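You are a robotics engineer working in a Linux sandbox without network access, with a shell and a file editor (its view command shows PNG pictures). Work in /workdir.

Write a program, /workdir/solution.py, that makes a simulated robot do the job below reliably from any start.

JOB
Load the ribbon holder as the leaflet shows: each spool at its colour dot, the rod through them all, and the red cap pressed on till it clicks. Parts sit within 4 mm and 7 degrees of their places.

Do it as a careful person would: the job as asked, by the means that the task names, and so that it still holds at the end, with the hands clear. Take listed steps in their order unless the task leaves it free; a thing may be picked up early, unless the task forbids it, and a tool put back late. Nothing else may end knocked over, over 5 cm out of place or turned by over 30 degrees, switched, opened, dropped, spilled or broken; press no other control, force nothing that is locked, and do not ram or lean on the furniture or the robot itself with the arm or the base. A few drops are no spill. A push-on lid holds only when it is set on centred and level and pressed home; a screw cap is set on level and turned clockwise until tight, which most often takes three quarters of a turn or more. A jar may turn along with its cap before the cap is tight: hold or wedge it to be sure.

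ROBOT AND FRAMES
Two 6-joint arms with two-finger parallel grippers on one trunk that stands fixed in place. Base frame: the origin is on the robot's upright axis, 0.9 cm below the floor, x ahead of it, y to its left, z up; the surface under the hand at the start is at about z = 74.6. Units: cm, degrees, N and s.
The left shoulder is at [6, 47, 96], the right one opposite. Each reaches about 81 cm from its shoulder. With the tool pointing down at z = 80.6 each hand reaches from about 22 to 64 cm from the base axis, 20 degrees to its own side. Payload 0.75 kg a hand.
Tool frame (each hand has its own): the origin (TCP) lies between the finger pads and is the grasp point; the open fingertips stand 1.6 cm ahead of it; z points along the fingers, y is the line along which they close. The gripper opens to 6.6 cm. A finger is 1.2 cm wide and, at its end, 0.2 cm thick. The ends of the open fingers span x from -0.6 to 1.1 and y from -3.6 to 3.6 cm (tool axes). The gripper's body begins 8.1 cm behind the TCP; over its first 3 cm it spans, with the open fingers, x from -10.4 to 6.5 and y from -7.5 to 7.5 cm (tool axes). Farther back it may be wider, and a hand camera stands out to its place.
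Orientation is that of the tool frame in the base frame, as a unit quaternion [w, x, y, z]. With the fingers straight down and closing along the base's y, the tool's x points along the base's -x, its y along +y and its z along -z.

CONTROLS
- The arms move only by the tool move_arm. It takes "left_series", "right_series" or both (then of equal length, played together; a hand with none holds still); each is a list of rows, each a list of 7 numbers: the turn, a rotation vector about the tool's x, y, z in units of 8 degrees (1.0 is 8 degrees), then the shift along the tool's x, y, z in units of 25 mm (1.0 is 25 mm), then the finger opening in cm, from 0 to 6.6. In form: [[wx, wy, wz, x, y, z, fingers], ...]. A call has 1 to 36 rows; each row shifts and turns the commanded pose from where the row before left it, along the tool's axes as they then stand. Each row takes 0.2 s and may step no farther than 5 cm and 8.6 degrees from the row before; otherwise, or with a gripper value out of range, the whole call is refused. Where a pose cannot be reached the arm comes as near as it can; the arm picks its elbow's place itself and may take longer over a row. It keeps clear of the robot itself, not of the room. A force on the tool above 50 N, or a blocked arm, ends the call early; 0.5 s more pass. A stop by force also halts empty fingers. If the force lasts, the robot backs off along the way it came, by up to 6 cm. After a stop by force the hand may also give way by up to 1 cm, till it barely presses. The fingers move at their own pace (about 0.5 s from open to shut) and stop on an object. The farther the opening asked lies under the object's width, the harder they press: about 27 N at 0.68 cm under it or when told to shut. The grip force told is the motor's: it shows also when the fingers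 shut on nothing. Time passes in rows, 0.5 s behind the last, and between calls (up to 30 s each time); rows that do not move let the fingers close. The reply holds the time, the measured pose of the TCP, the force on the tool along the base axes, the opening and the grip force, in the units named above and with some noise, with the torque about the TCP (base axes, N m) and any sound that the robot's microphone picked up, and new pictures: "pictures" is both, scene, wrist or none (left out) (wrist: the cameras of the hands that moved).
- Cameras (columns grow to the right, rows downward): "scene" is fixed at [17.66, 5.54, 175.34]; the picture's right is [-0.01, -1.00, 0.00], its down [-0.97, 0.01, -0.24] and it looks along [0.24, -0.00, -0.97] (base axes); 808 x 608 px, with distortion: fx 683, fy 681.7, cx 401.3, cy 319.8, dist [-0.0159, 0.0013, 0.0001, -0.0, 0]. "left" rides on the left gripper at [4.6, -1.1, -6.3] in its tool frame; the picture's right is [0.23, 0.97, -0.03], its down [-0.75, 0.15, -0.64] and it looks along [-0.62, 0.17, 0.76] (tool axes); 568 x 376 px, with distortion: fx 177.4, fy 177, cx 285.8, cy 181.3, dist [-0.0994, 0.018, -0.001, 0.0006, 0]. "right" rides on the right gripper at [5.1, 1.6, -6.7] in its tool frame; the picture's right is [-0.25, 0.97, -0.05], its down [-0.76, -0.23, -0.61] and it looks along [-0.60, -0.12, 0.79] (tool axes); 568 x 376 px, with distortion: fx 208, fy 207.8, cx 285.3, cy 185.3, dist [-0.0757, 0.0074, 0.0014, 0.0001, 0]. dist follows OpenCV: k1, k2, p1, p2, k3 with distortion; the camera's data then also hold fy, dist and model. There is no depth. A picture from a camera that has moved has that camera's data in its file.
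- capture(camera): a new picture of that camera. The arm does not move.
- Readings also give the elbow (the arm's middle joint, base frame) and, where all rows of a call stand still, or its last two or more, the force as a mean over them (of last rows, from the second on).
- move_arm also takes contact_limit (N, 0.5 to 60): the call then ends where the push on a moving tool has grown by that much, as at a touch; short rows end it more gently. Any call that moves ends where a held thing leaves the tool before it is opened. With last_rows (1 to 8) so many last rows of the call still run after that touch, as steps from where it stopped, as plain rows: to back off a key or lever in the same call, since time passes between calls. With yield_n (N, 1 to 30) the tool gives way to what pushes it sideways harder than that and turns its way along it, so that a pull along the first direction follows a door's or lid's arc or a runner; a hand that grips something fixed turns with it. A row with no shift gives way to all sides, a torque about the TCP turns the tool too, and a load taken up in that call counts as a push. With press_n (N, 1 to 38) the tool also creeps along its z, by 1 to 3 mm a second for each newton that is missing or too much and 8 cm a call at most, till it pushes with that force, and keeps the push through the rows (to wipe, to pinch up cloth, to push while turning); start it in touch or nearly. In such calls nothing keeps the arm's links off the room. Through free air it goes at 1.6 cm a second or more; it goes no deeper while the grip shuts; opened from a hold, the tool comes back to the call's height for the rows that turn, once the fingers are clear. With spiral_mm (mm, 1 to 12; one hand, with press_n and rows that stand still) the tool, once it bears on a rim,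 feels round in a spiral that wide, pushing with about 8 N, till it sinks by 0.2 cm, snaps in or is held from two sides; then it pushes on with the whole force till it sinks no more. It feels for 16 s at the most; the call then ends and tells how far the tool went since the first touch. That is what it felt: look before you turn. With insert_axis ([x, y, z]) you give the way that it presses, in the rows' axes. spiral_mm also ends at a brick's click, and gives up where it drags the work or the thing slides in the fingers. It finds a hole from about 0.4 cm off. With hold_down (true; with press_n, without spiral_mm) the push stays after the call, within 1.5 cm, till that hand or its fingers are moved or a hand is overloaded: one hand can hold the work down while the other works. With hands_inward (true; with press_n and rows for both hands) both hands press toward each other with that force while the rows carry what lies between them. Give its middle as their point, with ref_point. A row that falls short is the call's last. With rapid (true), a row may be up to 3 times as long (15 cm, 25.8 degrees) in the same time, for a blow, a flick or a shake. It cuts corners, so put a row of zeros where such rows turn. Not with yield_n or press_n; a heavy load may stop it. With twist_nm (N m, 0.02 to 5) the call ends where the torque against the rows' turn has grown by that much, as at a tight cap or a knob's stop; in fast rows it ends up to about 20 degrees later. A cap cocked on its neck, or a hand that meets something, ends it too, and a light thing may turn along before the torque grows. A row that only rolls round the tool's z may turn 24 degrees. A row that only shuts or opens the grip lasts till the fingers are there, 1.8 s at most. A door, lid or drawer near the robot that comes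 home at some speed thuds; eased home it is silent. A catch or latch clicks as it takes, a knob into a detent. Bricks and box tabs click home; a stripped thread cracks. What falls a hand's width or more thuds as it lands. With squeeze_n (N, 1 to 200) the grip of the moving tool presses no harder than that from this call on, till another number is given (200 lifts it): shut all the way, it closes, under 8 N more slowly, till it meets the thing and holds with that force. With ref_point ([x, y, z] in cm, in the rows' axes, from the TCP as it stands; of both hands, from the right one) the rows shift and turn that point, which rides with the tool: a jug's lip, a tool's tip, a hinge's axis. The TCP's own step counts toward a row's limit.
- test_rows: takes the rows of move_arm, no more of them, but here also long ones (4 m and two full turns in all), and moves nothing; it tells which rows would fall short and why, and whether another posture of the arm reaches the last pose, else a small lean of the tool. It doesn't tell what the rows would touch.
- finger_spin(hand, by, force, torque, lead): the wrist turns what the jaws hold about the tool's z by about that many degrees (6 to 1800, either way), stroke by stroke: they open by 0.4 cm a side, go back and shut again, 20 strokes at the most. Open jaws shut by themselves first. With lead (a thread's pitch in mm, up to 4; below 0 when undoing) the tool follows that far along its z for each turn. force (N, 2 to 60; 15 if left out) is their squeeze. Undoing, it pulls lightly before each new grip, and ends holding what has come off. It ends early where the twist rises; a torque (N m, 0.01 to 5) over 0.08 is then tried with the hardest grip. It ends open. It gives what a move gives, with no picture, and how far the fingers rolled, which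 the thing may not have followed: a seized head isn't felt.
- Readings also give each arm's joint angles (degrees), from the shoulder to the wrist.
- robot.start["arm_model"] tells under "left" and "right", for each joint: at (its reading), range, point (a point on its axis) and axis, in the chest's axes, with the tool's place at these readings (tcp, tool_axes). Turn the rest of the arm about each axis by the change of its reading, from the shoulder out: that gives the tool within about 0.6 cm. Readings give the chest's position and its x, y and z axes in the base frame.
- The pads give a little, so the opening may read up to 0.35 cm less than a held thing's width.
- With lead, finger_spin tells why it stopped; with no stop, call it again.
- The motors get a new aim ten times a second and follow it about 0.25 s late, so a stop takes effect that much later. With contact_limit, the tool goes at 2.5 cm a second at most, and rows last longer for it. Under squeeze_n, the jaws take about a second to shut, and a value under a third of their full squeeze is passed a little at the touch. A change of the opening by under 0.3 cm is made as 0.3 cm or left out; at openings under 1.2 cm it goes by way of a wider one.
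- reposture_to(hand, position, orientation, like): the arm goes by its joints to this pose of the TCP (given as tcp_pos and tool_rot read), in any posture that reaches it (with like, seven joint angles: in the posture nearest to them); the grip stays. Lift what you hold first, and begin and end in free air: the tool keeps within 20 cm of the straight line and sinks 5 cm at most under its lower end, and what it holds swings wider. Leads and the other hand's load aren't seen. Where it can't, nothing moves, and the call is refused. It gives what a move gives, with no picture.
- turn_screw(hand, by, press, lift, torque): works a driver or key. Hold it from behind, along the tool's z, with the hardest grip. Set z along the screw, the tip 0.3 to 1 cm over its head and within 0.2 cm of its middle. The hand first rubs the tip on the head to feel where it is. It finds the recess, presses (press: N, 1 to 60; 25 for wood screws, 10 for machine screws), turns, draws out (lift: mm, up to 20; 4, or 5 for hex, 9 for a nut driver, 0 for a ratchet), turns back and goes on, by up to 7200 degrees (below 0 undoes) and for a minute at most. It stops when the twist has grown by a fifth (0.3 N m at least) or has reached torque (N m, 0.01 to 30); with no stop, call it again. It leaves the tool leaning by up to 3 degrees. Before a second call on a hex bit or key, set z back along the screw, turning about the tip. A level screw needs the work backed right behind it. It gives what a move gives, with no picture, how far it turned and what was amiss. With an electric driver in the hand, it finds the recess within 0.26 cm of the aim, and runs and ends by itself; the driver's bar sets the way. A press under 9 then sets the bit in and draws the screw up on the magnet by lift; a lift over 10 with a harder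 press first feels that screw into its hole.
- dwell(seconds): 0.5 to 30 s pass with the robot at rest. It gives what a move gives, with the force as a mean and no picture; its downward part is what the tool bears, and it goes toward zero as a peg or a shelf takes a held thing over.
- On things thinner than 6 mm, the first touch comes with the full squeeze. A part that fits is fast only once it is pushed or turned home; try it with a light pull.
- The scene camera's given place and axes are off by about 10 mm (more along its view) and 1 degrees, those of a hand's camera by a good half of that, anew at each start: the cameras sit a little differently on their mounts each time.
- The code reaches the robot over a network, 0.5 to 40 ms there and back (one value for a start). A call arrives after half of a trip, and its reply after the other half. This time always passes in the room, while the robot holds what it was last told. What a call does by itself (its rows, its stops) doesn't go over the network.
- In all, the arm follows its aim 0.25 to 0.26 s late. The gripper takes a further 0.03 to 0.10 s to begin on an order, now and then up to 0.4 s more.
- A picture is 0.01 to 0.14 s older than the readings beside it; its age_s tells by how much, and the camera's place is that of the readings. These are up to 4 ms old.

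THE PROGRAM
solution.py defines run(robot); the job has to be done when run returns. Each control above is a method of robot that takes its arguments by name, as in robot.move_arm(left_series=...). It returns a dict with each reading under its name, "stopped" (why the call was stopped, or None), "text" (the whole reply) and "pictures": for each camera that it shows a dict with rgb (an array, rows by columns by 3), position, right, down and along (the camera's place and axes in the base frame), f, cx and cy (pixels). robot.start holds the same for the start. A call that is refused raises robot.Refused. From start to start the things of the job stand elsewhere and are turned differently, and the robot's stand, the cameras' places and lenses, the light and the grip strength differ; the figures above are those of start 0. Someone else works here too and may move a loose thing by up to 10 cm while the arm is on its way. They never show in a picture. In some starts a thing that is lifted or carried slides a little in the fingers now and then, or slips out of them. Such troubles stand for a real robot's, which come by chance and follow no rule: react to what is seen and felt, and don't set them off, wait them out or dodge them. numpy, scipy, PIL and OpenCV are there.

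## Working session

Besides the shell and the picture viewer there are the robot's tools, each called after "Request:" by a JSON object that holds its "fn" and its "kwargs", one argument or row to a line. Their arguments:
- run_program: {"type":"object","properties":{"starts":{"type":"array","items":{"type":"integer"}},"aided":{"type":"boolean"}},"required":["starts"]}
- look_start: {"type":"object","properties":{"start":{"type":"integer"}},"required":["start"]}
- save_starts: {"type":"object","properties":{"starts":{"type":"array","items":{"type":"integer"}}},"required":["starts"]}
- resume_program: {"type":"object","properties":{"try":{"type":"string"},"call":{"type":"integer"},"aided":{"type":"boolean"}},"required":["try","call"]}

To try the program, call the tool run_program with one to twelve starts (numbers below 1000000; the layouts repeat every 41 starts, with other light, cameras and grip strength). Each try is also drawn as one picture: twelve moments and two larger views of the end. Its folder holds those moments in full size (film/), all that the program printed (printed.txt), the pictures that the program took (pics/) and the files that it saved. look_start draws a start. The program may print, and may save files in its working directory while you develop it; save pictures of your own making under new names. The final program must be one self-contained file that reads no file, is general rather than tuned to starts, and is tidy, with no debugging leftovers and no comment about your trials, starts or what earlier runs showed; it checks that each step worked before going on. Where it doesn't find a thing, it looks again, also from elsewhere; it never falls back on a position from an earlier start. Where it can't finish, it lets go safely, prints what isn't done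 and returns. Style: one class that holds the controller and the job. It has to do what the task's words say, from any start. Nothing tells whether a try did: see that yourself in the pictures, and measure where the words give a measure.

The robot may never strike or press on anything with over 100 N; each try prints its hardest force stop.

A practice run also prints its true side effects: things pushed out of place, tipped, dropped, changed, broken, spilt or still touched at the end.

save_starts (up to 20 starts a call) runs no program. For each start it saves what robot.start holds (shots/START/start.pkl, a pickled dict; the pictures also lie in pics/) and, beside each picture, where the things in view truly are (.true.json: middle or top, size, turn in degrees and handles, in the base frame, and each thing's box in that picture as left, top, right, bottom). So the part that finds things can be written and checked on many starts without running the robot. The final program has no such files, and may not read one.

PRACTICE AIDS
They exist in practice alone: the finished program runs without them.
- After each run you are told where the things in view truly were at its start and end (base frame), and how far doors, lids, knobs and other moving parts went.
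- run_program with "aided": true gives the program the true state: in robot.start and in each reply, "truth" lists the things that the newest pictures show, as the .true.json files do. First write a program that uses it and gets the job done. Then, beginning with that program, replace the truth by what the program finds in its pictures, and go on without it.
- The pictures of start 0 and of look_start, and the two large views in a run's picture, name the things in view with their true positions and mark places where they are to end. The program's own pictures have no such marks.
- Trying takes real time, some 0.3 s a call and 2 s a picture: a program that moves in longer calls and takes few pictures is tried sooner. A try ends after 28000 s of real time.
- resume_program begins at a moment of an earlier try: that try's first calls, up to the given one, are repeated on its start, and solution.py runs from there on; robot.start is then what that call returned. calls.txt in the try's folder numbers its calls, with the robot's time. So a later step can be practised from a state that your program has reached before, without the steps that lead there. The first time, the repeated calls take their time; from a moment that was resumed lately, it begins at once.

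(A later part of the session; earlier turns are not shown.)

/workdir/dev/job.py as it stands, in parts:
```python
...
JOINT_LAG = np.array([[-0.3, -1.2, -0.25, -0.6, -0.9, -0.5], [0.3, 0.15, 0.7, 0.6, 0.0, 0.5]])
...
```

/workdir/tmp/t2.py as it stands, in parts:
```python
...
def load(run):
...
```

```bash
cd /workdir && cat dev/p9_job.py; cat dev/wrap.py dev/off.py dev/dbg.py dev/ed.py tmp/mm.py
```

```text
    # ------------------------------------------------------------ the holder

    def on_holder(self, x, z=HOLE_Z):
        return self.poses[HOLDER] @ shift(np.array([x, 0, z]) * self.scale)

    def seat(self, name):
        """Where a part belongs."""
        if name in COLOURS:
            return self.on_holder((self.order.index(name) - 2) * PITCH, SEAT_Z)
        return self.on_holder({ROD: -KNOB_HALF, CAP: ROD_HOME - CAP_DEPTH + CAP_HALF}[name] - WALL_OUT)

    def at_seat(self, hand, along, across=0, up=0):
        """The hand's pose that has its load this far from its seat."""
        return self.seat(self.arms[hand].load) @ shift((along, across, up)) @ inverse(self.arms[hand].grip)

    def work_rating(self, holder):
        """How well the hands can work along the holder's axis at this pose: 0 is barely, and over 1 each reaches every slot."""
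        stations = [('left', -27, KNOB_GRIP), ('left', -18, KNOB_GRIP), ('left', -7, KNOB_GRIP), ('right', 7, CAP_GRIP),
                    ('right', 13, CAP_GRIP), *((hand, slot * PITCH * SIDE[hand], SPOOL_GRIPS[hand]) for slot in (0, 2) for hand in SIDE)]
        poses = [(hand, holder @ shift((x, 0, HOLE_Z)) @ way.pose) for hand, x, way in stations]
        ratings = [min(leeway(hand, pose) / 12, self.clearance(hand, pose, TRUNK + self.leaflet) / 3, 1) for hand, pose in poses]
        return min(ratings[:-2]) + min(ratings[-2:]) / 2

    def set_holder(self):
        """Moves the holder toward where both hands can work on it, with the knob's end to the left.  Tells whether it had to."""
        now, grips = self.work_rating(self.poses[HOLDER]), MOVING_GRIPS[HOLDER]
        if now > 1.15:
            return False
        goal = max(self.places(HOLDER, [-90]), key=lambda pose: self.work_rating(pose) - 0.3 * len(self.in_way(HOLDER, pose)))
        if now > self.work_rating(goal) - 0.3:
            return False
        for name in self.in_way(HOLDER, goal):
            self.find(name)
            self.relocate(name, self.places(name, [-90]), lambda pose: length(self.middle(name, pose) - goal[:3, 3]) - 13)
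        last = self.holds(HOLDER, goal, SIDE, grips)
        if best_rating(self.holds(HOLDER, self.poses[HOLDER], SIDE, grips), last) > 0.5:
            self.relocate(HOLDER, [goal], lambda pose: np.inf)
        else:
            self.relocate(HOLDER, self.places(HOLDER, range(-180, 180, 30))[:1500],
                          lambda pose: max(best_rating(self.holds(HOLDER, pose, SIDE, grips), last), -angle(pose[:3, 0], -Y) / 200))
        return True

    # ------------------------------------------------------------ the spools

    def seat_rolls(self, colour):
        """The hands that reach a spool's seat, each with the least turn round the holder's axis that it needs."""
        return {hand: roll for hand, roll in product(SIDE, (16, 8, 0))
                if leeway(hand, self.seat(colour) @ turn(roll * X) @ SPOOL_GRIPS[hand].pose) > 2}

    def gauge(self, hand):
        """Measures how a spool lies in a hand.  The middle of the rim under the camera is left out: it looks like the ring."""
        arm, view = self.arms[hand], self.look(hand)
        spool, guess = self.shapes[arm.load], self.pose(hand) @ arm.grip
        unclear = (spool.edges[:, 0] * SIDE[hand] < 0) & (abs(spool.edges[:, 1]) < 1.8) & (spool.edges[:, -1] == OUTLINE)
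        form = SimpleNamespace(edges=spool.edges[~unclear], solids=spool.solids)
        shifts = grid((0.9, 0, 0.9), 0.06) @ self.pose(hand)[:3, :3].T
        starts = [search(view, form, guess @ turn(tilt * Y), shifts, gap=1.5)[0] for tilt in (0, -5, 5, -10, 10, -16, 16)]
        fits = [fit([view], form, start, np.array([0.01, 3, 2, 0.5, 0.1, 0.5]), reaches=(4, 3, 2)) for start in starts]
        found = max(fits, key=lambda found: found.count - 4 * np.sqrt(abs(step_between(guess, found.pose)[1])))
        if found.share < 0.5:
            raise RuntimeError(f'the {title(arm.load)} lies askew in the hand')
        arm.grip = inverse(self.pose(hand)) @ found.pose

    def lower_spool(self, hand, along, height):
        """Lowers a spool to a height over its seat.  Tells whether it got there."""
        goal = self.at_seat(hand, along, 0, height)
        self.slide(hand, goal, 0.3, onward=True)
        return self.pose(hand)[2, 3] - goal[2, 3] < 0.65

    def try_slot(self, hand):
        """Tries to bring the held spool down into its slot.  Tells whether it is in."""
        colour = self.arms[hand].load
        slot = self.order.index(colour)
        inward = {0: 1, 4: -1}.get(slot, 0)
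        off_wall = inward * (0.15 if self.order[slot + inward] in self.fitted else 0.5)
        self.travel(hand, self.at_seat(hand, off_wall, 0, 6.5))
        self.confirm(hand, HOLDER, 0.6)
        self.settle(hand, self.at_seat(hand, off_wall, 0, 5.8), Z, [0.1, 0.3, 0.3])
        if not self.lower_spool(hand, off_wall, 3.7):
            return False
        for nudge in (0, 0.07, -0.07):
            self.slide(hand, self.at_seat(hand, off_wall / 3, 0, 2.5), 0.5)
            self.confirm(hand, HOLDER, 0.6)
            self.settle(hand, self.at_seat(hand, nudge, 0, 1.7), Z, [0.04, 0.2, 0.25], 5)
            if self.lower_spool(hand, nudge, 0.1):
                return True
        return False

    def seat_spool(self, colour):
        rolls = self.seat_rolls(colour)
        self.find(colour)
        hand = self.fetch(colour, rolls, list(SPOOL_GRIPS.values()))
        arm = self.arms[hand]
        arm.grip = aimed(arm.grip[:3, 3], arm.grip[:3, 0] * np.sign(arm.grip[2, 0]) * SIDE[hand], X - Z) @ turn(-rolls[hand] * X)
        for _ in range(2):
            self.travel(hand, self.at_seat(hand, 0, -9, 7))
            self.gauge(hand)
            if self.try_slot(hand):
                self.fitted.add(colour)
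                self.release(hand)
                return
        raise RuntimeError(f'the {title(colour)} does not go into its slot')

    # ------------------------------------------------------------ the rod and the cap

    def ahead(self, hand):
        """How far along the holder's axis a hand's load is from its seat."""
        return step_between(self.seat(self.arms[hand].load), self.pose(hand) @ self.arms[hand].grip)[3]

    def sight(self, hand, other):
        """Measures with the other hand's camera, from the side and from above, how a hand's load lies to the holder."""
        arm, side, views, holders = self.arms[hand], SIDE[hand], [], []
        for heading, lean in ((45, 30), (-90, -45)):
            view = self.look_at(other, self.on_holder(-side * (WALL_OUT + 1))[:3, 3], 19, side * heading, lean)
            if not view or not self.measure(view, HOLDER, self.poses[HOLDER]):
                raise RuntimeError('the holder is not where it was')
            views.append(view)
            holders.append(self.poses[HOLDER])
        views[0].pose = holders[1] @ inverse(holders[0]) @ views[0].pose
        found = fit(views, self.shapes[arm.load], self.pose(hand) @ arm.grip, np.array([0.01, 5, 2, 0.4, 0.3, 0.3]),
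                    self.screens(arm.load), (16, 12, 8, 5, 3, 2))
        if found.share < 0.55:
            raise RuntimeError(f'the {arm.load} is not seen in the hand')
        arm.grip = inverse(self.pose(hand)) @ aimed(found.pose[:3, 3], found.pose[:3, 0])

    def line_up(self, hand, other, contact):
        """Brings a hand's load in line with the holes, just short of the place along them where it first touches."""
        side = SIDE[hand]
        self.slide(hand, shift(3 * Z) @ self.arms[hand].aim)
        self.travel(hand, self.at_seat(hand, contact - 4.5 * side))
        self.settle(hand, self.at_seat(hand, contact - 3 * side), -side * self.poses[HOLDER][:3, 0], 0.12)
        self.sight(hand, other)
        self.settle(hand, self.at_seat(hand, contact - 0.8 * side), -side * self.poses[HOLDER][:3, 0], [0.2, 0.07, 0.07], 5)

    def push_rod(self):
        """Pushes the rod through the spools while the right hand backs the holder.  Tells whether it is home."""
        backstop = self.on_holder(WALL_OUT + 0.1, 2.7) @ tool(0 * X, 0, -35) @ shift((-0.9, 0, -FINGERTIP))
        self.arms['right'].opening = 3
        self.travel('right', shift(2 * self.poses[HOLDER][:3, 0]) @ backstop)
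        self.slide('right', backstop, 0.4)
        for along in np.arange(1, self.ahead('left'), -1.4)[::-1]:
            self.slide('left', self.at_seat('left', along), 0.35)
            self.learn_lag('left', self.at_seat('left', self.ahead('left')))
            if along - self.ahead('left') > 1.3:
                break
        reached = self.ahead('left')
        self.slide('left', self.at_seat('left', reached - 0.3), onward=True)
        return reached > -1

    def insert_rod(self):
        self.find(ROD)
        self.fetch(ROD, ['left'], [KNOB_GRIP])
        if length(step_between(self.seat(ROD), self.poses[ROD])[3:] / [ROD_HOME - 3, 1, 1]) > 1:
            self.line_up('left', 'right', -ROD_HOME * self.scale[0])
        if not self.push_rod():
            self.slide('left', self.at_seat('left', -ROD_HOME - 3), 0.5)
            self.fitted.clear()
            raise RuntimeError('the rod does not go through the spools')
        self.fitted.add(ROD)
        self.release('left')
        self.release('right')

    def find_cap(self):
        """Finds the cap, and from slanted views which way its hole points."""
        self.find(CAP)
        place = np.r_[self.middle(CAP)[:2], self.board[2, 3] + 1.4]
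        stations = [('left', 90, -58), ('left', -30, 25), ('right', 30, 25), ('right', -90, -58)]
        views = list(filter(None, (self.look_at(hand, place, 16, *angles) for hand, *angles in stations)))
        choices = []
        for slant in CAP_SLANTS:
            found = [search(view, self.shapes[CAP], shift(place) @ slant, grid((1.4, 1.4, 0), 0.1), self.screens(CAP), 1.2) for view in views]
            choices.append((sum(score + hole_shown(view, pose) for view, (pose, score) in zip(views, found)), found))
        found = max(choices, key=lambda choice: choice[0])[1]
        if sum(self.measure(view, CAP, pose) for view, (pose, _) in zip(views, found)) < 2:
            raise RuntimeError('the cap is not seen clearly')

    def press_cap(self):
        """Pushes the cap on, harder step by step, while the left hand keeps the knob in place.  Tells whether it has clicked."""
        left, right = self.arms.values()
        lags, knob = (left.lag.copy(), right.lag.copy()), self.pose('left')
        for along in np.arange(self.ahead('right'), -6, -0.3):
            self.follow({'left': [left.aim], 'right': line(right.aim, self.at_seat('right', along), 0.16, 2)}, onward=True)
            clicked = 'click' in self.reply['text']
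            print('PRESS', round(along, 1), np.array([self.ahead('left'), self.ahead('right')]), *[step_between(self.seat(a.load), self.pose(h) @ a.grip)[[1, 2, 4, 5]] for h, a in self.arms.items()], self.reply['left_wrist_force'], self.reply['right_wrist_force'], [l for l in self.reply['text'].split('\n') if 'sound' in l or 'click' in l])
            if clicked:
                break
            self.learn_lag('left', knob)
            self.learn_lag('right', self.at_seat('right', self.ahead('right')))
        left.lag, right.lag = lags
        self.follow({hand: [self.pose(hand)] for hand in SIDE}, onward=True)
        return clicked

    def fit_cap(self):
        self.find_cap()
        if not self.cap_freed and abs(self.poses[CAP][2, 0]) < 0.5:
            self.lay_ready(CAP, ['right'], [CAP_GRIP], END_GRIPS)
        self.cap_freed = True
        self.fetch(CAP, ['right'], [CAP_GRIP])
        self.line_up('right', 'left', CAP_DEPTH)
        self.pick('left', ROD, KNOB_GRIP, self.seat(ROD) @ KNOB_GRIP.pose)
        self.arms['left'].source = None
        if not self.press_cap():
            self.slide('right', self.at_seat('right', CAP_DEPTH + 2))
            raise RuntimeError('the cap does not click')
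        self.fitted.add(CAP)
        self.release('right')
        self.release('left')

    # ------------------------------------------------------------ the whole job

    def in_place(self, view, name):
        seat = self.seat(name)
        if name in COLOURS:
            score = search(view, self.shapes[name], seat, grid((0.2, 0.3, 0), 0.1), self.screens(name))[1]
            return score > (0.13 if name in self.fitted else 0.2)
        return name in self.fitted and self.measure(view, name, seat) and abs(step_between(seat, self.poses[name])[3]) < 0.9

    def missing(self):
        """Looks at the holder.  Gives the parts that are not in their places, in the order in which they go in."""
        view = self.find(HOLDER)
        names = [*(self.order[slot] for slot in (0, 4, 2, 1, 3)), ROD, CAP]
        self.poses.update({name: self.seat(name) for name in self.fitted})
        self.fitted = {name for name in names if self.in_place(view, name)}
        return [name for name in names if name not in self.fitted]

    def let_go(self):
        """Puts back what the hands still hold, and opens them."""
        for hand, arm in sorted(self.arms.items(), key=lambda item: item[1].source is not None):
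            if arm.source is not None and self.width(hand) > arm.opening + 0.4:
                self.put_down(hand, arm.source)
            elif arm.opening < OPEN:
                self.release(hand)

    def work(self):
        """Does the job from wherever it stands, looking after each step what is left to do."""
        self.let_go()
        if not self.order:
            self.survey()
        for _ in range(12):
            missing = self.missing()
            if not missing:
                return
            if missing[0] == CAP:
                self.fit_cap()
            elif missing[0] == ROD:
                self.insert_rod()
            elif self.fitted or not self.set_holder():
                self.seat_spool(missing[0])
        raise RuntimeError('the parts do not stay in their places')

    def attempt(self, action):
        """Tells whether an action went without trouble."""
        try:
            action()
        except (RuntimeError, self.robot.Refused) as trouble:
            print(f'Trouble: {trouble}.')
            return False
        return True

    def run(self):
        for _ in range(ATTEMPTS):
            if self.attempt(self.work):
                break
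        self.attempt(self.let_go)
        self.attempt(lambda: self.park(*SIDE))
        undone = [title(name) for name in (*COLOURS, ROD, CAP) if name not in self.fitted]
        print('Not fitted: ' + ', '.join(undone) + '.' if undone else 'The holder is loaded.')


def run(robot):
    RibbonJob(robot).run()
"""Development wrapper: logs calls, truth and fits."""
from dbg import *
import time,traceback,inspect
def tpose(t,sc):
    c=np.array(t['centre'],float);n=t['name']
    if 'holder' in n: return c-[0,0,2.983*sc[1]]
    return c
def tname(n): return {'holder':'ribbon holder','rod':'ribbon rod','cap':'rod end cap'}.get(n) or COLOURS[n]+' ribbon spool'
class Spy:
    def __init__(s,r): s.r=r;s.start=r.start;s.Refused=r.Refused;s.n=0;s.log=[('start',{},r.start)];s.truth={t['name']:t for t in r.start.get('truth',[])}
    def note(s,d):
        for t in d.get('truth') or []:
            o=s.truth.get(t['name']);s.truth[t['name']]=t
            if o and (length(np.subtract(o['centre'],t['centre']))>.35 or abs(o['tilt']-t['tilt'])>3): print(f'      ~[{s.n}]',t['name'],o['centre'],'->',t['centre'],'yaw',t['yaw'],'tilt',t['tilt'])
    def __getattr__(s,name):
        def f(**k):
            d=getattr(s.r,name)(**k);s.n+=1;s.log.append((name,k,d));s.note(d)
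            ex={x:d[x] for x in d if x not in s.start and 'mean' not in x and 'allow' not in x and x not in('taken','stops so far')}
            if ex or d['stopped']: print(f'  [{s.n}] !!',d['stopped'],ex)
            return d
        return f
def brief(x):
    if isinstance(x,np.ndarray): return str(x[:3,3]) if x.shape==(4,4) else str(x) if x.size<8 else '..'
    if isinstance(x,list) and all(isinstance(y,(int,str)) for y in x): return str(x)
    if isinstance(x,(SimpleNamespace,list,dict)) or callable(x): return '.'
    if isinstance(x,tuple): return '('+','.join(map(brief,x))+')'
    if isinstance(x,float): return f'{x:.2f}'
    return str(x)
QUIET={'reading','corrected','pose','width','rows','follow','learn_lag','hand_balls','clearance','solids','lifted','route','viewpoint','middle','on_holder','work_rating','seat','spool_grip','set_scale','spot','see','park','look','holds','in_way','places','screens','dots_shown','rod_at','rod_depth','seat_rolls','overview','confirm','rough_holder','at_seat','ahead','attempt','step','in_place','let_go'}
SAVE={'insert_rod','fit_cap','press_cap','set_holder','seat_spool'}
def go(robot,main=None,quiet=(),state=None):
    out=sys.stdout;sys.stdout=open('log.txt','w',buffering=1)
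    spy=Spy(robot);spy.start.setdefault('pictures',{});J=RibbonJob(spy);os.makedirs('dbg',exist_ok=True);cnt=[0];fit0=job.fit;t0=time.time();depth=[0]
    keys=[k for k in J.__dict__ if k not in('robot','reply')]
    if state: J.__dict__.update(pickle.load(open(state,'rb')));J.set_scale(J.scale)
    def fit(views,form,guess,spread,solids=(),*a,**k):
        r=fit0(views,form,guess,spread,solids,*a,**k);cnt[0]+=1
        name=next((n for n,f in J.shapes.items() if f is form),'x');txt=f'{cnt[0]} c{spy.n} {title(name)} {r.count} {r.share:.2f}'
        t=spy.truth.get(tname(name)) if name!='x' else None;e=''
        if t: e=f"err {J.middle(name,r.pose)-tpose(t,J.scale)} true yaw {t['yaw']} tilt {t['tilt']}"
        ax=r.pose[:3,0]
        print('  '*depth[0]+'fit',txt,'at',r.pose[:3,3],f'ax {bearing(ax):.1f}/{90-angle(ax,Z):.1f}','d',step_between(guess,r.pose),e)
        cv2.imwrite(f'dbg/{cnt[0]:03d}.jpg',np.hstack([draw(v,[(form,r.pose)],solids,size=(568//len(views),376),text=txt) for v in views]))
        return r
    job.fit=fit
    def wrap(n,f):
        def g(*a,**k):
            if n in SAVE: pickle.dump({k:J.__dict__[k] for k in keys},open(f'state_{spy.n}.pkl','wb'))
            leaf=n in('slide','settle','travel','open_to')
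            head='  '*depth[0]+f'[{spy.n}] {n}('+','.join(map(brief,a))+')'
            if not leaf and n!='measure': print(head)
            depth[0]+=1
            try: r=f(*a,**k)
            except RuntimeError as e:
                if not hasattr(e,'told'): e.told=1;print('RAISED',e,'in',n)
                raise
            finally: depth[0]-=1
            if n=='open_to': print(head,'->',J.width(a[0]))
            elif leaf: p=J.pose(a[0]);print(head,f'..{spy.n} miss',p[:3,3]-a[1][:3,3],step_between(a[1],p)[:3],'F',J.reply[a[0]+'_wrist_force'])
            elif n=='adjust': print('  '*depth[0]+'  ',r,J.arms['left'].offset,J.arms['right'].offset,J.poses['holder'][:3,3])
            elif r is not None and n not in('measure','look_at','rough_holder'): print('  '*depth[0]+f'{n} ->',brief(r))
            if n=='survey':
                b=spy.truth.get('blue project board');print('scale',np.round(J.scale,4).tolist(),'order',[COLOURS[c] for c in J.order],'board',J.board[:3,3],bearing(J.board[:3,0]),b and (b['size'][0]/70/1.0175,b['size'][1]/32/.992,b['centre'],b['yaw'],b['foot_top_z']))
            return r
        return g
    for n,f in inspect.getmembers(J,inspect.ismethod):
        if n not in QUIET and n not in quiet and not n.startswith('_'): setattr(J,n,wrap(n,f))
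    try: (main or (lambda J:J.run()))(J)
    except Exception: traceback.print_exc(file=sys.stdout)
    print('calls',spy.n,'real',round(time.time()-t0),'cpu',round(time.process_time()),'sim',J.reply['time_s'])
    sys.stdout=out
    for l in open('log.txt'):
        if l.startswith(('Trouble','Not fitted','The holder','calls','Traceback')) or 'Error' in l: print(l.rstrip()[:130])
    if type(robot).__name__!='Replay': pickle.dump(spy.log,open('log.pkl','wb'))
"""Offline access to the views of a logged run."""
from dbg import *
import glob,re
class Rb: pass
class Off:
    def __init__(s,run,state=None):
        s.L=pickle.load(open(f'/workdir/runs/{run}/log.pkl','rb'));r=Rb();r.start=s.L[0][2];r.start.setdefault('pictures',{});s.J=J=RibbonJob(r)
        st=sorted(glob.glob(f'/workdir/runs/{run}/state_*.pkl'),key=lambda f:int(re.findall(r'state_(\d+)',f)[0]))
        J.__dict__.update(pickle.load(open(st[-1] if state is None else f'/workdir/runs/{run}/state_{state}.pkl','rb')));J.set_scale(J.scale)
    def view(s,n,hand=None):
        J=s.J;J.reply=s.L[n][2];hand=hand or next(h for h in SIDE if h in J.reply['pictures']);arm=J.arms[hand]
        v=make_view(J.reply['pictures'][hand],J.pose(hand)@arm.mount,J.casts[hand]);v.hand,v.reading=hand,J.reading(hand)
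        v.blinds=sum((placed(finger_shape(J.width(side)),J.pose(side)) for side in SIDE),[]);return v
    def truth(s,n,name):
        for m,k,d in s.L[n::-1]:
            for t in d.get('truth') or []:
                if t['name']==name: return t
    def shots(s): return [n for n,(m,k,d) in enumerate(s.L) if n and any(h in (d.get('pictures') or {}) for h in SIDE)]
import sys,json,pickle,os
sys.path.insert(0,'/workdir/dev')
from job import *
import job
np.set_printoptions(precision=2,suppress=True,linewidth=200)
def campose(c):
    T=shift(c['position']);T[:3,:3]=Rotation.from_matrix(np.array([c['right'],c['down'],c['along']]).T).as_matrix();return T
def readpose(d,h):
    q=d[h+'_tool_rot'];T=shift(d[h+'_tcp_pos']);T[:3,:3]=Rotation.from_quat(list(q[1:])+[q[0]]).as_matrix();return T
def start(st): return pickle.load(open(f'/workdir/shots/{st}/start.pkl','rb'))
def truth(st):
    T={}
    for h in('left','right','scene'):
        for t in json.load(open(f'/workdir/shots/{st}/pics/000_{h}.true.json'))['things']: T[t['name']]=t
    return T
def draw(view,items,solids=(),size=(440,300),k=None,text='',gam=.8,centre=None):
    """items: [(form,pose)]"""
    O=[outline(view,f,p,solids) for f,p in items];U=np.vstack([o[1] for o in O]+[np.empty((0,2))])
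    H,W=view.brightness.shape
    if len(U)==0: U=np.array([[0,0],[W,H]])
    c=(U.min(0)+U.max(0))/2 if centre is None else np.array(centre,float)
    if k is None: k=min(6,(np.array(size)/(U.max(0)-U.min(0)+24)).min())
    o=c-np.array(size)/2/k
    im=cv2.warpAffine((255*view.light[:,:,::-1]**(gam/2.2)).astype(np.uint8),np.array([[k,0,-k*o[0]],[0,k,-k*o[1]]]),size,flags=cv2.INTER_CUBIC)
    for pts,px,ac,pa,ki in O:
        if not len(px): continue
        off,ok=find_edges(view,px,ac,pa,ki,2)
        for u,f,g in zip(px,off,ok): cv2.circle(im,tuple(np.rint((u-o)*k).astype(int).tolist()),1,(0,255,0) if g and abs(f)<1 else (0,0,255),-1)
    cv2.putText(im,text,(3,13),0,.45,(0,0,0),3);cv2.putText(im,text,(3,13),0,.45,(0,255,255),1)
    return im
def sheet(ims,cols=4,path='/workdir/tmp/v.png'):
    ims=list(ims)
    while len(ims)%cols: ims.append(ims[0]*0)
    cv2.imwrite(path,np.vstack([np.hstack(ims[i:i+cols]) for i in range(0,len(ims),cols)]))
def sub(f,a,b):
    p='/workdir/dev/'+f+'.py';s=open(p).read();assert s.count(a)==1,(f,s.count(a),a);open(p,'w').write(s.replace(a,b))
import sys,cv2,numpy as np
# usage: mm.py cols run:id ...
cols=int(sys.argv[1]);ims=[]
for a in sys.argv[2:]:
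    if ':' in a: r,a=a.split(':');r=r.replace('_','_start')
    im=cv2.resize(cv2.imread(f'runs/{r}/dbg/{int(a):03d}.jpg' if a.isdigit() else f'runs/{r}/pics/{a}.png'),(568,376));ims.append(im)
while len(ims)%cols: ims.append(ims[0]*0)
cv2.imwrite('tmp/v.png',np.vstack([np.hstack(ims[i:i+cols]) for i in range(0,len(ims),cols)]))
```

```bash
cd /workdir && grep -n "PRESS\|!!\|Trouble\|RAISED\|~\[" runs/008_start27/log.txt | tail -70 | cut -c1-260
```

```text
640:      ~[343] rod end cap [44.7, -12.0, 79.5] -> [44.2, -10.4, 79.6] yaw -7.0 tilt 89
650:      ~[349] rod end cap [44.4, -10.5, 79.5] -> [44.4, -8.3, 79.8] yaw -5.0 tilt 90
651:      ~[350] rod end cap [44.4, -8.3, 79.8] -> [44.7, -8.2, 80.0] yaw -4.0 tilt 90
652:      ~[351] rod end cap [44.7, -8.2, 80.0] -> [44.7, -8.4, 79.7] yaw -5.0 tilt 90
657:RAISED the rod is not where it was in pick
658:Trouble: the rod is not where it was.
661:      ~[356] rod end cap [44.8, -8.3, 79.9] -> [44.6, -8.4, 82.7] yaw -6.0 tilt 89
663:      ~[358] rod end cap [44.5, -8.4, 82.7] -> [37.6, 0.7, 79.3] yaw 2.0 tilt 90
665:      ~[359] rod end cap [37.6, 0.7, 79.3] -> [37.1, 0.5, 77.0] yaw 2.0 tilt 90
708:      ~[383] rod end cap [37.2, 0.7, 77.1] -> [36.8, 0.3, 79.8] yaw 0.0 tilt 89
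710:      ~[384] rod end cap [36.8, 0.3, 79.8] -> [44.7, -12.0, 79.5] yaw -5.0 tilt 90
712:      ~[385] rod end cap [44.7, -12.0, 79.5] -> [44.2, -10.2, 79.7] yaw -5.0 tilt 90
713:      ~[386] rod end cap [44.2, -10.2, 79.7] -> [44.6, -10.3, 79.7] yaw -5.0 tilt 90
723:      ~[391] rod end cap [44.5, -10.3, 79.6] -> [44.7, -8.3, 79.9] yaw -5.0 tilt 90
734:PRESS 2.2 [0.04 2.07] [-0.2   0.02  0.04  0.08] [ 0.16 -0.39  0.14  0.09] [-7.1, 6.1, 3.1] [-1.6, -1.8, 2.6] []
735:PRESS 1.9 [0.04 1.9 ] [-0.2   0.02  0.04  0.08] [ 0.09  0.31 -0.15  0.02] [-6.7, 4.5, 3.3] [-7.8, -5.4, 2.8] []
736:PRESS 1.6 [0.04 1.56] [-0.2   0.02  0.04  0.08] [ 0.15  0.02  0.   -0.02] [-7.1, 4.4, 3.6] [-7.8, -7.1, 1.9] []
737:PRESS 1.3 [0.04 1.29] [-0.2   0.02  0.04  0.08] [ 0.07  0.12 -0.03  0.05] [-7.1, 6.3, 3.2] [-8.4, -6.3, 2.3] []
738:PRESS 1.0 [0.04 1.11] [-0.14 -0.04  0.06  0.08] [-0.02 -0.    0.03 -0.1 ] [-6.0, 6.6, 5.3] [-8.8, -9.1, 4.0] []
739:      ~[406] rod end cap [44.7, -7.3, 79.8] -> [44.7, -6.9, 79.9] yaw -5.0 tilt 90
740:PRESS 0.7 [0.05 0.76] [-0.28 -0.19  0.03  0.08] [-0.2   0.05 -0.01 -0.  ] [-5.0, 4.7, 2.2] [-8.4, -6.5, 3.1] []
741:PRESS 0.4 [0.04 0.58] [-0.23  0.25  0.03  0.09] [-0.04 -0.24  0.05 -0.03] [-6.3, 3.9, 1.5] [-5.9, -6.8, 3.2] []
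742:PRESS 0.1 [0.03 0.44] [-0.13  0.15  0.01  0.07] [-0.29  0.04  0.01 -0.02] [-8.0, 5.1, 0.9] [-8.3, -8.1, 1.4] []
743:PRESS -0.2 [0.02 0.17] [-0.2   0.02  0.03  0.07] [-0.05 -0.23  0.06 -0.05] [-4.8, 4.1, 3.1] [-7.3, -9.2, 3.6] []
744:PRESS -0.5 [-0.01  0.12] [-0.12  0.04  0.04  0.07] [-0.22 -0.03  0.08 -0.09] [-5.4, 4.2, 4.9] [-11.4, -14.0, 4.8] []
745:PRESS -0.8 [-0.15  0.03] [-0.22  0.04  0.07  0.06] [-0.23 -0.24  0.15 -0.09] [-8.6, 7.1, 4.5] [-10.6, -12.3, 4.6] []
746:PRESS -1.1 [-0.22 -0.08] [-0.12 -0.06  0.11  0.09] [-0.04 -0.15  0.16 -0.11] [-9.4, 9.6, 3.9] [-11.0, -14.2, 3.3] []
747:PRESS -1.4 [-0.26 -0.1 ] [-0.03  0.06  0.21  0.07] [-0.02  0.08  0.28 -0.05] [-7.2, 9.3, 4.9] [-2.8, -9.7, 3.4] []
748:PRESS -1.7 [-0.26 -0.09] [-0.1   0.09  0.26  0.07] [-0.05 -0.36  0.36 -0.06] [-7.1, 10.1, 5.0] [-4.6, -12.8, 3.3] []
749:  [415] !! None {'heard': 'snap'}
750:PRESS -2.0 [-0.24 -0.14] [-0.1   0.13  0.31  0.05] [ 0.03 -0.38  0.37 -0.06] [-4.5, 10.4, 4.6] [-2.6, -12.6, 3.0] []
751:PRESS -2.3 [-0.24 -0.17] [-0.1   0.13  0.29  0.06] [ 0.03 -0.48  0.36 -0.07] [-9.1, 12.1, 3.7] [-5.9, -14.9, 2.0] []
752:PRESS -2.6 [-0.24 -0.16] [-0.11  0.04  0.23  0.06] [-0.24 -0.48  0.27 -0.06] [-8.1, 14.8, 4.3] [-5.9, -16.2, 0.6] []
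753:PRESS -2.9 [-0.24 -0.16] [-0.11  0.19  0.23  0.06] [-0.21 -0.4   0.29 -0.05] [-8.6, 14.2, 3.9] [-5.4, -16.7, 1.9] []
754:PRESS -3.2 [-0.26 -0.19] [-0.04  0.71  0.23  0.05] [-0.24 -0.32  0.41 -0.05] [-6.7, 17.0, 5.7] [0.3, -14.1, 2.1] []
755:PRESS -3.5 [-0.27 -0.2 ] [-0.03  0.71  0.23  0.05] [-0.23 -0.01  0.4  -0.05] [-8.4, 18.1, 6.8] [3.1, -14.3, 2.3] []
756:PRESS -3.8 [-0.29 -0.2 ] [-0.05  0.32  0.25  0.05] [-0.23  0.04  0.32 -0.05] [-5.4, 17.4, 7.1] [4.4, -15.2, 2.4] []
757:PRESS -4.1 [-0.28 -0.21] [-0.04  0.22  0.27  0.03] [ 0.21 -0.21  0.28 -0.07] [-9.3, 20.5, 7.9] [1.6, -18.2, 1.1] []
758:PRESS -4.4 [-0.29 -0.2 ] [-0.04  0.22  0.27  0.03] [ 0.02 -0.69  0.28 -0.06] [-7.4, 20.1, 6.7] [-0.1, -20.0, 2.7] []
759:PRESS -4.7 [-0.29 -0.21] [-0.04  0.22  0.29  0.03] [-0.14 -0.68  0.28 -0.08] [-1.8, 20.1, 7.4] [-3.6, -22.7, 1.7] []
760:PRESS -5.0 [-0.29 -0.21] [-0.04  0.22  0.29  0.03] [-0.16 -0.5   0.28 -0.09] [-3.4, 23.0, 5.3] [-4.8, -26.1, 4.0] []
761:PRESS -5.3 [-0.31 -0.21] [-0.03  0.22  0.29  0.03] [-0.21 -0.15  0.28 -0.08] [0.6, 23.2, 6.5] [-6.2, -30.6, 4.2] []
762:PRESS -5.6 [-0.31 -0.21] [-0.02  0.11  0.31  0.02] [-0.23 -0.22  0.28 -0.09] [4.0, 22.6, 7.1] [-3.5, -30.1, 3.9] []
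763:  [428] !! stopped in row 2 (right hand): the arm was blocked; the commanded pose is now the measured one {'stopped in row 2 (right hand)': 'the arm was blocked; the commanded pose is now the measured one'}
764:RAISED a move was stopped (stopped in row 2 (right hand): the arm was blocked; the commanded pose is now the measured one) in press_cap
765:Trouble: a move was stopped (stopped in row 2 (right hand): the arm was blocked; the commanded pose is now the measured one).
770:      ~[431] ribbon holder [45.7, 2.1, 78.9] -> [45.4, 1.8, 79.8] yaw -94.0 tilt 6
771:      ~[431] red ribbon spool [46.1, 7.0, 79.8] -> [45.7, 6.8, 80.2] yaw 175.0 tilt 84
772:      ~[431] blue ribbon spool [45.9, 4.5, 79.8] -> [45.6, 4.3, 80.5] yaw -11.0 tilt 84
773:      ~[431] yellow ribbon spool [45.7, 2.1, 79.8] -> [45.4, 1.9, 80.7] yaw -8.0 tilt 84
774:      ~[431] black ribbon spool [45.5, -0.4, 79.8] -> [45.2, -0.6, 81.0] yaw 157.0 tilt 96
775:      ~[431] green ribbon spool [45.3, -2.9, 79.8] -> [45.0, -3.0, 81.3] yaw -3.0 tilt 96
776:      ~[431] ribbon rod [45.7, 2.4, 79.9] -> [45.4, 2.1, 80.9] yaw -29.0 tilt 84
777:      ~[431] rod end cap [45.0, -6.0, 79.8] -> [44.7, -6.3, 81.8] yaw -25.0 tilt 84
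779:      ~[433] ribbon holder [45.4, 1.8, 79.8] -> [37.0, 8.9, 78.9] yaw -88.0 tilt 0
780:      ~[433] red ribbon spool [45.7, 6.8, 80.1] -> [36.8, 13.9, 79.8] yaw -178.0 tilt 90
781:      ~[433] blue ribbon spool [45.6, 4.3, 80.4] -> [36.9, 11.4, 79.8] yaw 2.0 tilt 90
782:      ~[433] yellow ribbon spool [45.4, 1.9, 80.7] -> [37.0, 8.9, 79.8] yaw 2.0 tilt 90
783:      ~[433] black ribbon spool [45.2, -0.6, 81.0] -> [37.1, 6.4, 79.8] yaw -178.0 tilt 90
784:      ~[433] green ribbon spool [45.0, -3.0, 81.3] -> [37.2, 4.0, 79.8] yaw 2.0 tilt 90
785:      ~[433] ribbon rod [45.4, 2.1, 80.8] -> [37.0, 9.3, 79.8] yaw 3.0 tilt 90
786:      ~[433] rod end cap [44.7, -6.3, 81.9] -> [37.4, 0.8, 79.8] yaw 1.0 tilt 90
788:      ~[434] ribbon holder [37.0, 8.9, 78.9] -> [37.3, 9.4, 78.9] yaw -87.0 tilt 0
789:      ~[434] red ribbon spool [36.8, 13.9, 79.8] -> [37.1, 14.4, 79.8] yaw -177.0 tilt 90
790:      ~[434] blue ribbon spool [36.9, 11.4, 79.8] -> [37.2, 11.9, 79.8] yaw 3.0 tilt 90
791:      ~[434] yellow ribbon spool [37.0, 8.9, 79.8] -> [37.3, 9.5, 79.8] yaw 3.0 tilt 90
792:      ~[434] black ribbon spool [37.1, 6.4, 79.8] -> [37.4, 7.0, 79.8] yaw -177.0 tilt 90
793:      ~[434] green ribbon spool [37.2, 4.0, 79.8] -> [37.6, 4.6, 79.8] yaw 3.0 tilt 90
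794:      ~[434] ribbon rod [37.0, 9.3, 79.8] -> [37.3, 9.8, 79.9] yaw 6.0 tilt 91
795:      ~[434] rod end cap [37.4, 0.8, 79.8] -> [37.7, 1.4, 79.8] yaw 8.0 tilt 92
```

```bash
cd /workdir && cat > tmp/t.py <<'E'
import pickle,glob,collections
L=pickle.load(open('runs/008_start27/log.pkl','rb'))
print(L[415][2]['text'])
for r in sorted(glob.glob('runs/00[78]*/log.pkl')):
    L=pickle.load(open(r,'rb'))
    print(r,[(n,d['heard']) for n,(m,k,d) in enumerate(L) if d.get('heard')])
E
OMP_NUM_THREADS=1 python3 tmp/t.py | cut -c1-400; grep -n "Trouble" runs/008_start19/log.txt; tail -3 runs/008_start*/printed.txt | cut -c1-200
```

```text
time_s: 934.3
left_tcp_pos: [46.52, 11.04, 80.74]
left_tool_rot: [-0.239, -0.646, 0.696, -0.203]
left_wrist_force: [-4.5, 10.4, 4.6]
left_wrist_torque: [-0.05, 0.21, -0.38]
left_gripper_width: 1.88
left_gripper_force: 31.5
left_joint angles: [30.0, 41.2, 0.0, 85.2, 47.2, 48.2, 84.8]
left_elbow: [27.02, 34.9, 114.59]
right_tcp_pos: [44.64, -6.66, 80.07]
right_tool_rot: [-0.185, 0.691, 0.662, 0.225]
right_wrist_force: [-2.6, -12.6, 3.0]
right_wrist_torque: [0.05, 0.11, 0.38]
right_gripper_width: 1.9
right_gripper_force: 32.9
right_joint angles: [38.2, 40.0, 0.0, 88.1, 43.8, 34.7, 97.6]
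right_elbow: [24.8, -32.3, 115.2]
left joints allow a turn about the tool's z of: [260.0, -90.0]
right joints allow a turn about the tool's z of: [70.0, -270.0]
chest position: [-0.01, -0.02, 96.0]
chest axes: [[1.0, 0.0, 0.0002], [0.0, 1.0, 0.0001], [-0.0002, -0.0001, 1.0]]
heard: snap
runs/007_start0/log.pkl []
runs/007_start13/log.pkl []
runs/007_start14/log.pkl []
runs/007_start19/log.pkl []
runs/007_start27/log.pkl []
runs/007_start7/log.pkl []
runs/008_start0/log.pkl []
runs/008_start13/log.pkl []
runs/008_start14/log.pkl []
runs/008_start19/log.pkl []
runs/008_start27/log.pkl [(415, 'snap')]
runs/008_start7/log.pkl []
556:Trouble: the fingers did not get the rod.
738:Trouble: the rod is not where it was.
808:Trouble: the rod is not where it was.tail: option used in invalid context -- 3
```

```bash
cd /workdir && n=$(grep -n "did not get the rod" runs/008_start19/log.txt | head -1 | cut -d: -f1); sed -n "$((n-75)),$((n+3))p" runs/008_start19/log.txt | cut -c1-220
```

```text
    [232] seat_spool(4)
      [232] find(4)
        [232] look_at(right,[ 28.63 -28.18  77.8 ],20)
          [232] travel(right,[ 29.38 -31.78  89.79]) ..233 miss [0.74 0.25 0.66] [-1.77  1.25 -0.21] F [6.5, 2.7, -1.2]
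          fit 89 c234 black spool 122 0.98 at [ 28.29 -28.74  76.8 ] ax 172.5/78.7 d [ 0.    0.84 -0.35 -0.22  0.55 -0.39] err [0.19 0.16 0.4 ] true yaw 178.0 tilt 11
      find -> .
      [234] fetch(4,.,.)
        [234] pick(right,4,.,[ 28.29 -28.75  77.86])
          [234] travel(right,[ 31.57 -29.35  82.85]) ..236 miss [-0.02 -0.07 -0.32] [-0.76  0.14  0.33] F [1.2, 0.5, 3.3]
            fit 90 c237 black spool 109 0.88 at [ 28.57 -28.73  76.54] ax 175.2/79.1 d [-0.   -0.35  0.49 -0.31 -0.06  0.23] err [0.47 0.17 0.14] true yaw 178.0 tilt 11
          [237] slide(right,[ 31.06 -29.23  81.33]) ..238 miss [ 0.03  0.06 -0.07] [-0.03  0.14  0.48] F [2.0, 0.9, 2.4]
          [238] settle(right,[ 30.23 -29.07  80.08],[ 0.83 -0.16  1.24],0.15) ..239 miss [ 0.06 -0.04  0.03] [-0.04  0.14  0.46] F [2.1, -0.3, 2.8]
            fit 91 c240 black spool 106 0.85 at [ 28.51 -28.75  76.53] ax 174.7/79.1 d [-0.   -0.02 -0.09  0.    0.04 -0.06] err [0.41 0.15 0.13] true yaw 178.0 tilt 11
          [240] slide(right,[ 28.52 -28.77  77.59],0.50) ..241 miss [0.02 0.04 0.08] [ 0.45 -0.04  0.01] F [2.4, -0.2, 2.2]
          [241] open_to(right,3.78,0.40) -> 4.88
      fetch -> right
      ~[243] black ribbon spool [28.1, -28.9, 76.4] -> [30.8, -13.2, 86.6] yaw 63.0 tilt 56
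      ~[244] black ribbon spool [30.8, -13.2, 86.6] -> [34.0, -4.4, 85.8] yaw -9.0 tilt 89
      [242] travel(right,[34.16 -5.04 86.61]) ..244 miss [-0.26 -0.29 -0.36] [ 0.1  -0.72  0.05] F [-5.1, -6.5, 1.6]
      [244] gauge(right)
        fit 92 c245 black spool 80 0.94 at [33.93 -4.27 85.99] ax -91.2/1.2 d [ 0.   -0.26 -0.28 -0.02  0.01 -0.19] err [-0.07  0.13  0.19] true yaw -9.0 tilt 89
      [245] try_slot(right)
      ~[246] black ribbon spool [34.0, -4.4, 85.8] -> [43.1, -4.5, 85.7] yaw -2.0 tilt 90
        [245] travel(right,[43.15 -5.22 86.28]) ..246 miss [-0.15 -0.03 -0.14] [0.25 0.02 0.27] F [-2.4, -0.7, 2.7]
          fit 93 c247 holder 122 0.98 at [43.22 -1.9  75.85] ax -91.0/0.6 d [ 0.12 -0.41 -0.02  0.13  0.03 -0.01] err [-0.08  0.3   0.41] true yaw -91.0 tilt 0
      ~[248] black ribbon spool [43.1, -4.5, 85.7] -> [43.3, -4.3, 85.2] yaw -4.0 tilt 90
        [247] settle(right,[43.16 -5.28 85.59],[0. 0. 1.],.) ..249 miss [-0.11  0.05  0.05] [ 0.23  0.07 -0.24] F [0.8, 1.0, 2.6]
        [249] lower_spool(right,0.00,3.70)
      ~[250] black ribbon spool [43.1, -4.5, 85.1] -> [43.3, -4.5, 83.1] yaw -5.0 tilt 90
          [249] slide(right,[43.15 -5.3  83.5 ],0.30) ..250 miss [0.02 0.07 0.09] [-0.12  0.08  0.04] F [1.7, 1.3, 3.1]
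        lower_spool -> True
      ~[251] black ribbon spool [43.3, -4.5, 83.1] -> [43.2, -4.5, 81.9] yaw -5.0 tilt 89
        [250] slide(right,[43.15 -5.32 82.3 ],0.50) ..251 miss [-0.05  0.11  0.09] [ 0.17  0.02 -0.2 ] F [1.5, 1.1, 2.9]
          fit 94 c252 holder 84 0.90 at [43.21 -1.88 75.87] ax -90.9/0.6 d [-0.16  0.03  0.1  -0.02 -0.01  0.02] err [-0.09  0.32  0.43] true yaw -91.0 tilt 0
      ~[253] black ribbon spool [43.2, -4.5, 81.9] -> [43.5, -4.7, 81.1] yaw -4.0 tilt 90
      ~[254] black ribbon spool [43.5, -4.7, 81.1] -> [43.1, -4.5, 80.9] yaw -5.0 tilt 90
        [252] settle(right,[43.16 -5.3  81.51],[0. 0. 1.],.,5) ..257 miss [0.05 0.03 0.11] [-0.31  0.2  -0.11] F [1.5, 0.4, 3.2]
        [257] lower_spool(right,0,0.10)
      ~[258] black ribbon spool [43.3, -4.5, 81.1] -> [43.1, -4.6, 79.4] yaw -6.0 tilt 89
          [257] slide(right,[43.16 -5.32 79.91],0.30) ..258 miss [-0.14 -0.1   0.02] [ 0.08 -0.13  0.47] F [-1.9, -2.5, 4.2]
        lower_spool -> True
      try_slot -> True
      [258] release(right)
        [258] open_to(right,6.48,0.31) -> 6.5
        [259] slide(right,[43.15 -6.72 84.34]) ..260 miss [-0.17 -0.05 -0.16] [ 0.89 -0.25 -0.13] F [8.0, 5.3, -5.2]
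    [260] missing()
      [260] find(holder)
        [260] look_at(right,[43.21 -1.88 77.8 ],20)
          [260] travel(right,[43.95 -5.48 89.79]) ..261 miss [-0.27 -0.25 -0.25] [ 0.74 -1.13 -0.05] F [-0.1, -0.9, -5.3]
          fit 95 c262 holder 149 0.83 at [43.14 -1.8  75.86] ax -91.3/0.5 d [ 0.04  0.05 -0.41 -0.08 -0.07 -0.  ] err [-0.16  0.4   0.43] true yaw -92.0 tilt 0
      find -> .
    missing -> ['rod', 'cap']
    [262] insert_rod()
      [262] find(rod)
        [262] look_at(left,[37.83  6.99 77.8 ],20)
          [262] travel(left,[38.15 11.41 87.58]) ..264 miss [0.03 0.1  0.03] [ 0.28 -0.19  0.17] F [-6.7, 5.6, 2.1]
          fit 96 c265 rod 134 0.90 at [37.02 -1.29 77.69] ax 84.2/0.4 d [-0.   -0.11 -0.44 -0.7   0.04  0.65] err [-0.22  0.09  0.24] true yaw 174.0 tilt 90
      find -> .
      [265] fetch(rod,['left'],.)
        [265] lay_ready(rod,['left'],.)
          [265] relocate(rod,.,.,None)
            [265] pick(left,rod,.,[37.52  3.68 78.72])
              [265] travel(left,[37.51  3.64 84.72]) ..266 miss [0.3  0.17 0.14] [ 1.24 -0.83 -0.29] F [-0.5, 0.5, 2.2]
                fit 97 c267 rod 130 0.86 at [37.28 -1.03 77.54] ax 84.6/0.3 d [-0.    0.12  0.41  0.29 -0.23 -0.15] err [-0.01  0.36  0.08] true yaw 174.0 tilt 90
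              [267] slide(left,[37.74  3.93 83.06]) ..268 miss [ 0.   -0.12 -0.03] [-0.47  0.64 -1.07] F [0.5, -2.0, 4.0]
              [268] settle(left,[37.74  3.93 81.56],[-0.   -0.01  1.5 ],0.15) ..271 miss [ 0.01 -0.01  0.24] [ 0.15  0.11 -0.28] F [-6.4, 7.5, 11.3]
                fit 98 c272 rod 134 0.89 at [37.27 -1.11 77.67] ax 84.7/-0.0 d [-0.    0.32  0.06 -0.08 -0.01  0.13] err [-0.02  0.27  0.16] true yaw 174.0 tilt 90
      ~[273] ribbon holder [43.4, -2.1, 78.3] -> [42.6, -1.6, 78.3] yaw -90.0 tilt 0
      ~[273] red ribbon spool [43.5, 2.8, 79.3] -> [42.6, 3.2, 79.3] yaw -178.0 tilt 90
      ~[273] green ribbon spool [43.4, 0.3, 79.3] -> [42.6, 0.8, 79.3] yaw -180.0 tilt 90
      ~[273] yellow ribbon spool [43.4, -2.1, 79.3] -> [42.6, -1.7, 79.3] yaw 0.0 tilt 90
      ~[273] black ribbon spool [43.3, -4.5, 79.3] -> [42.6, -4.1, 79.3] yaw 0.0 tilt 90
      ~[273] blue ribbon spool [43.3, -7.0, 79.3] -> [42.6, -6.5, 79.3] yaw -180.0 tilt 90
              [272] slide(left,[37.73  3.87 78.66],0.50) ..273 miss [1.26 0.18 3.05] [ 1.21  1.37 -1.11] F [-7.1, 11.3, 37.4]
              [273] open_to(left,0,0.40) -> 0.0
RAISED the fingers did not get the rod in pick
Trouble: the fingers did not get the rod.
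  [274] work()
    [274] release(left)
```

```bash
cd /workdir
cat tmp/seated.py; cat > tmp/t.py <<'E'
import sys;sys.path.insert(0,'dev')
from dbg import *
import glob
A=[]
for f in sorted(glob.glob('runs/008*/state_*.pkl')):
    s=pickle.load(open(f,'rb'))
    for h,a in s['arms'].items(): A.append((a.lag-JOINT_LAG)[0])
A=np.array(A);print(np.percentile(A,[0,5,50,95,100],axis=0))
E
OMP_NUM_THREADS=1 python3 tmp/t.py
```

```text
import sys;sys.path.insert(0,'/workdir/dev')
from off import *
R={}
for run in('007_start13','007_start14','007_start19','007_start27','007_start7'):
    O=Off(run);J=O.J
    ns=sorted(int(re.findall(r'state_(\d+)',f)[0]) for f in glob.glob(f'/workdir/runs/{run}/state_*.pkl'))[1:]
    for n in ns:
        J.poses=pickle.load(open(f'/workdir/runs/{run}/state_{n}.pkl','rb'))['poses']
        v=O.view(n);H=O.truth(n,'ribbon holder');hs={}
        for c in COLOURS:
            t=O.truth(n,COLOURS[c]+' ribbon spool');hs[c]=h=t['centre'][2]-H['foot_top_z'][0]
            if h>3: J.poses[c]=J.seat(c)
        for c,h in hs.items():
            s=search(v,J.shapes[c],J.seat(c),grid((.2,.3,0),.1),J.screens(c))[1]
            band=(SPOOL_RADIUS*spokes(90)[12:33,None]+grid((.6,0,0),.15))*J.scale
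            px=project(v,carry(J.seat(c),band));L=np.array([likeness(v,p,px) for p in range(len(HUES))])
            R.setdefault((COLOURS[c],'out' if h<3 else 'in' if h<4.3 else 'perch'),[]).append((s,(L.argmax(0)==c).mean(),sample(v.brightness,px).std()))
for k in sorted(R): a=np.array(R[k]);print(k,len(a),'min',a.min(0),'max',a.max(0))
[[-0.44 -0.66 -1.04 -1.49 -0.96 -1.86]
 [-0.29 -0.4  -0.84 -1.49 -0.26 -0.79]
 [-0.04  0.1  -0.18 -0.35  0.45 -0.01]
 [ 0.23  0.46  0.81  1.1   1.1   0.71]
 [ 0.44  1.36  1.61  1.27  1.26  1.16]]
```

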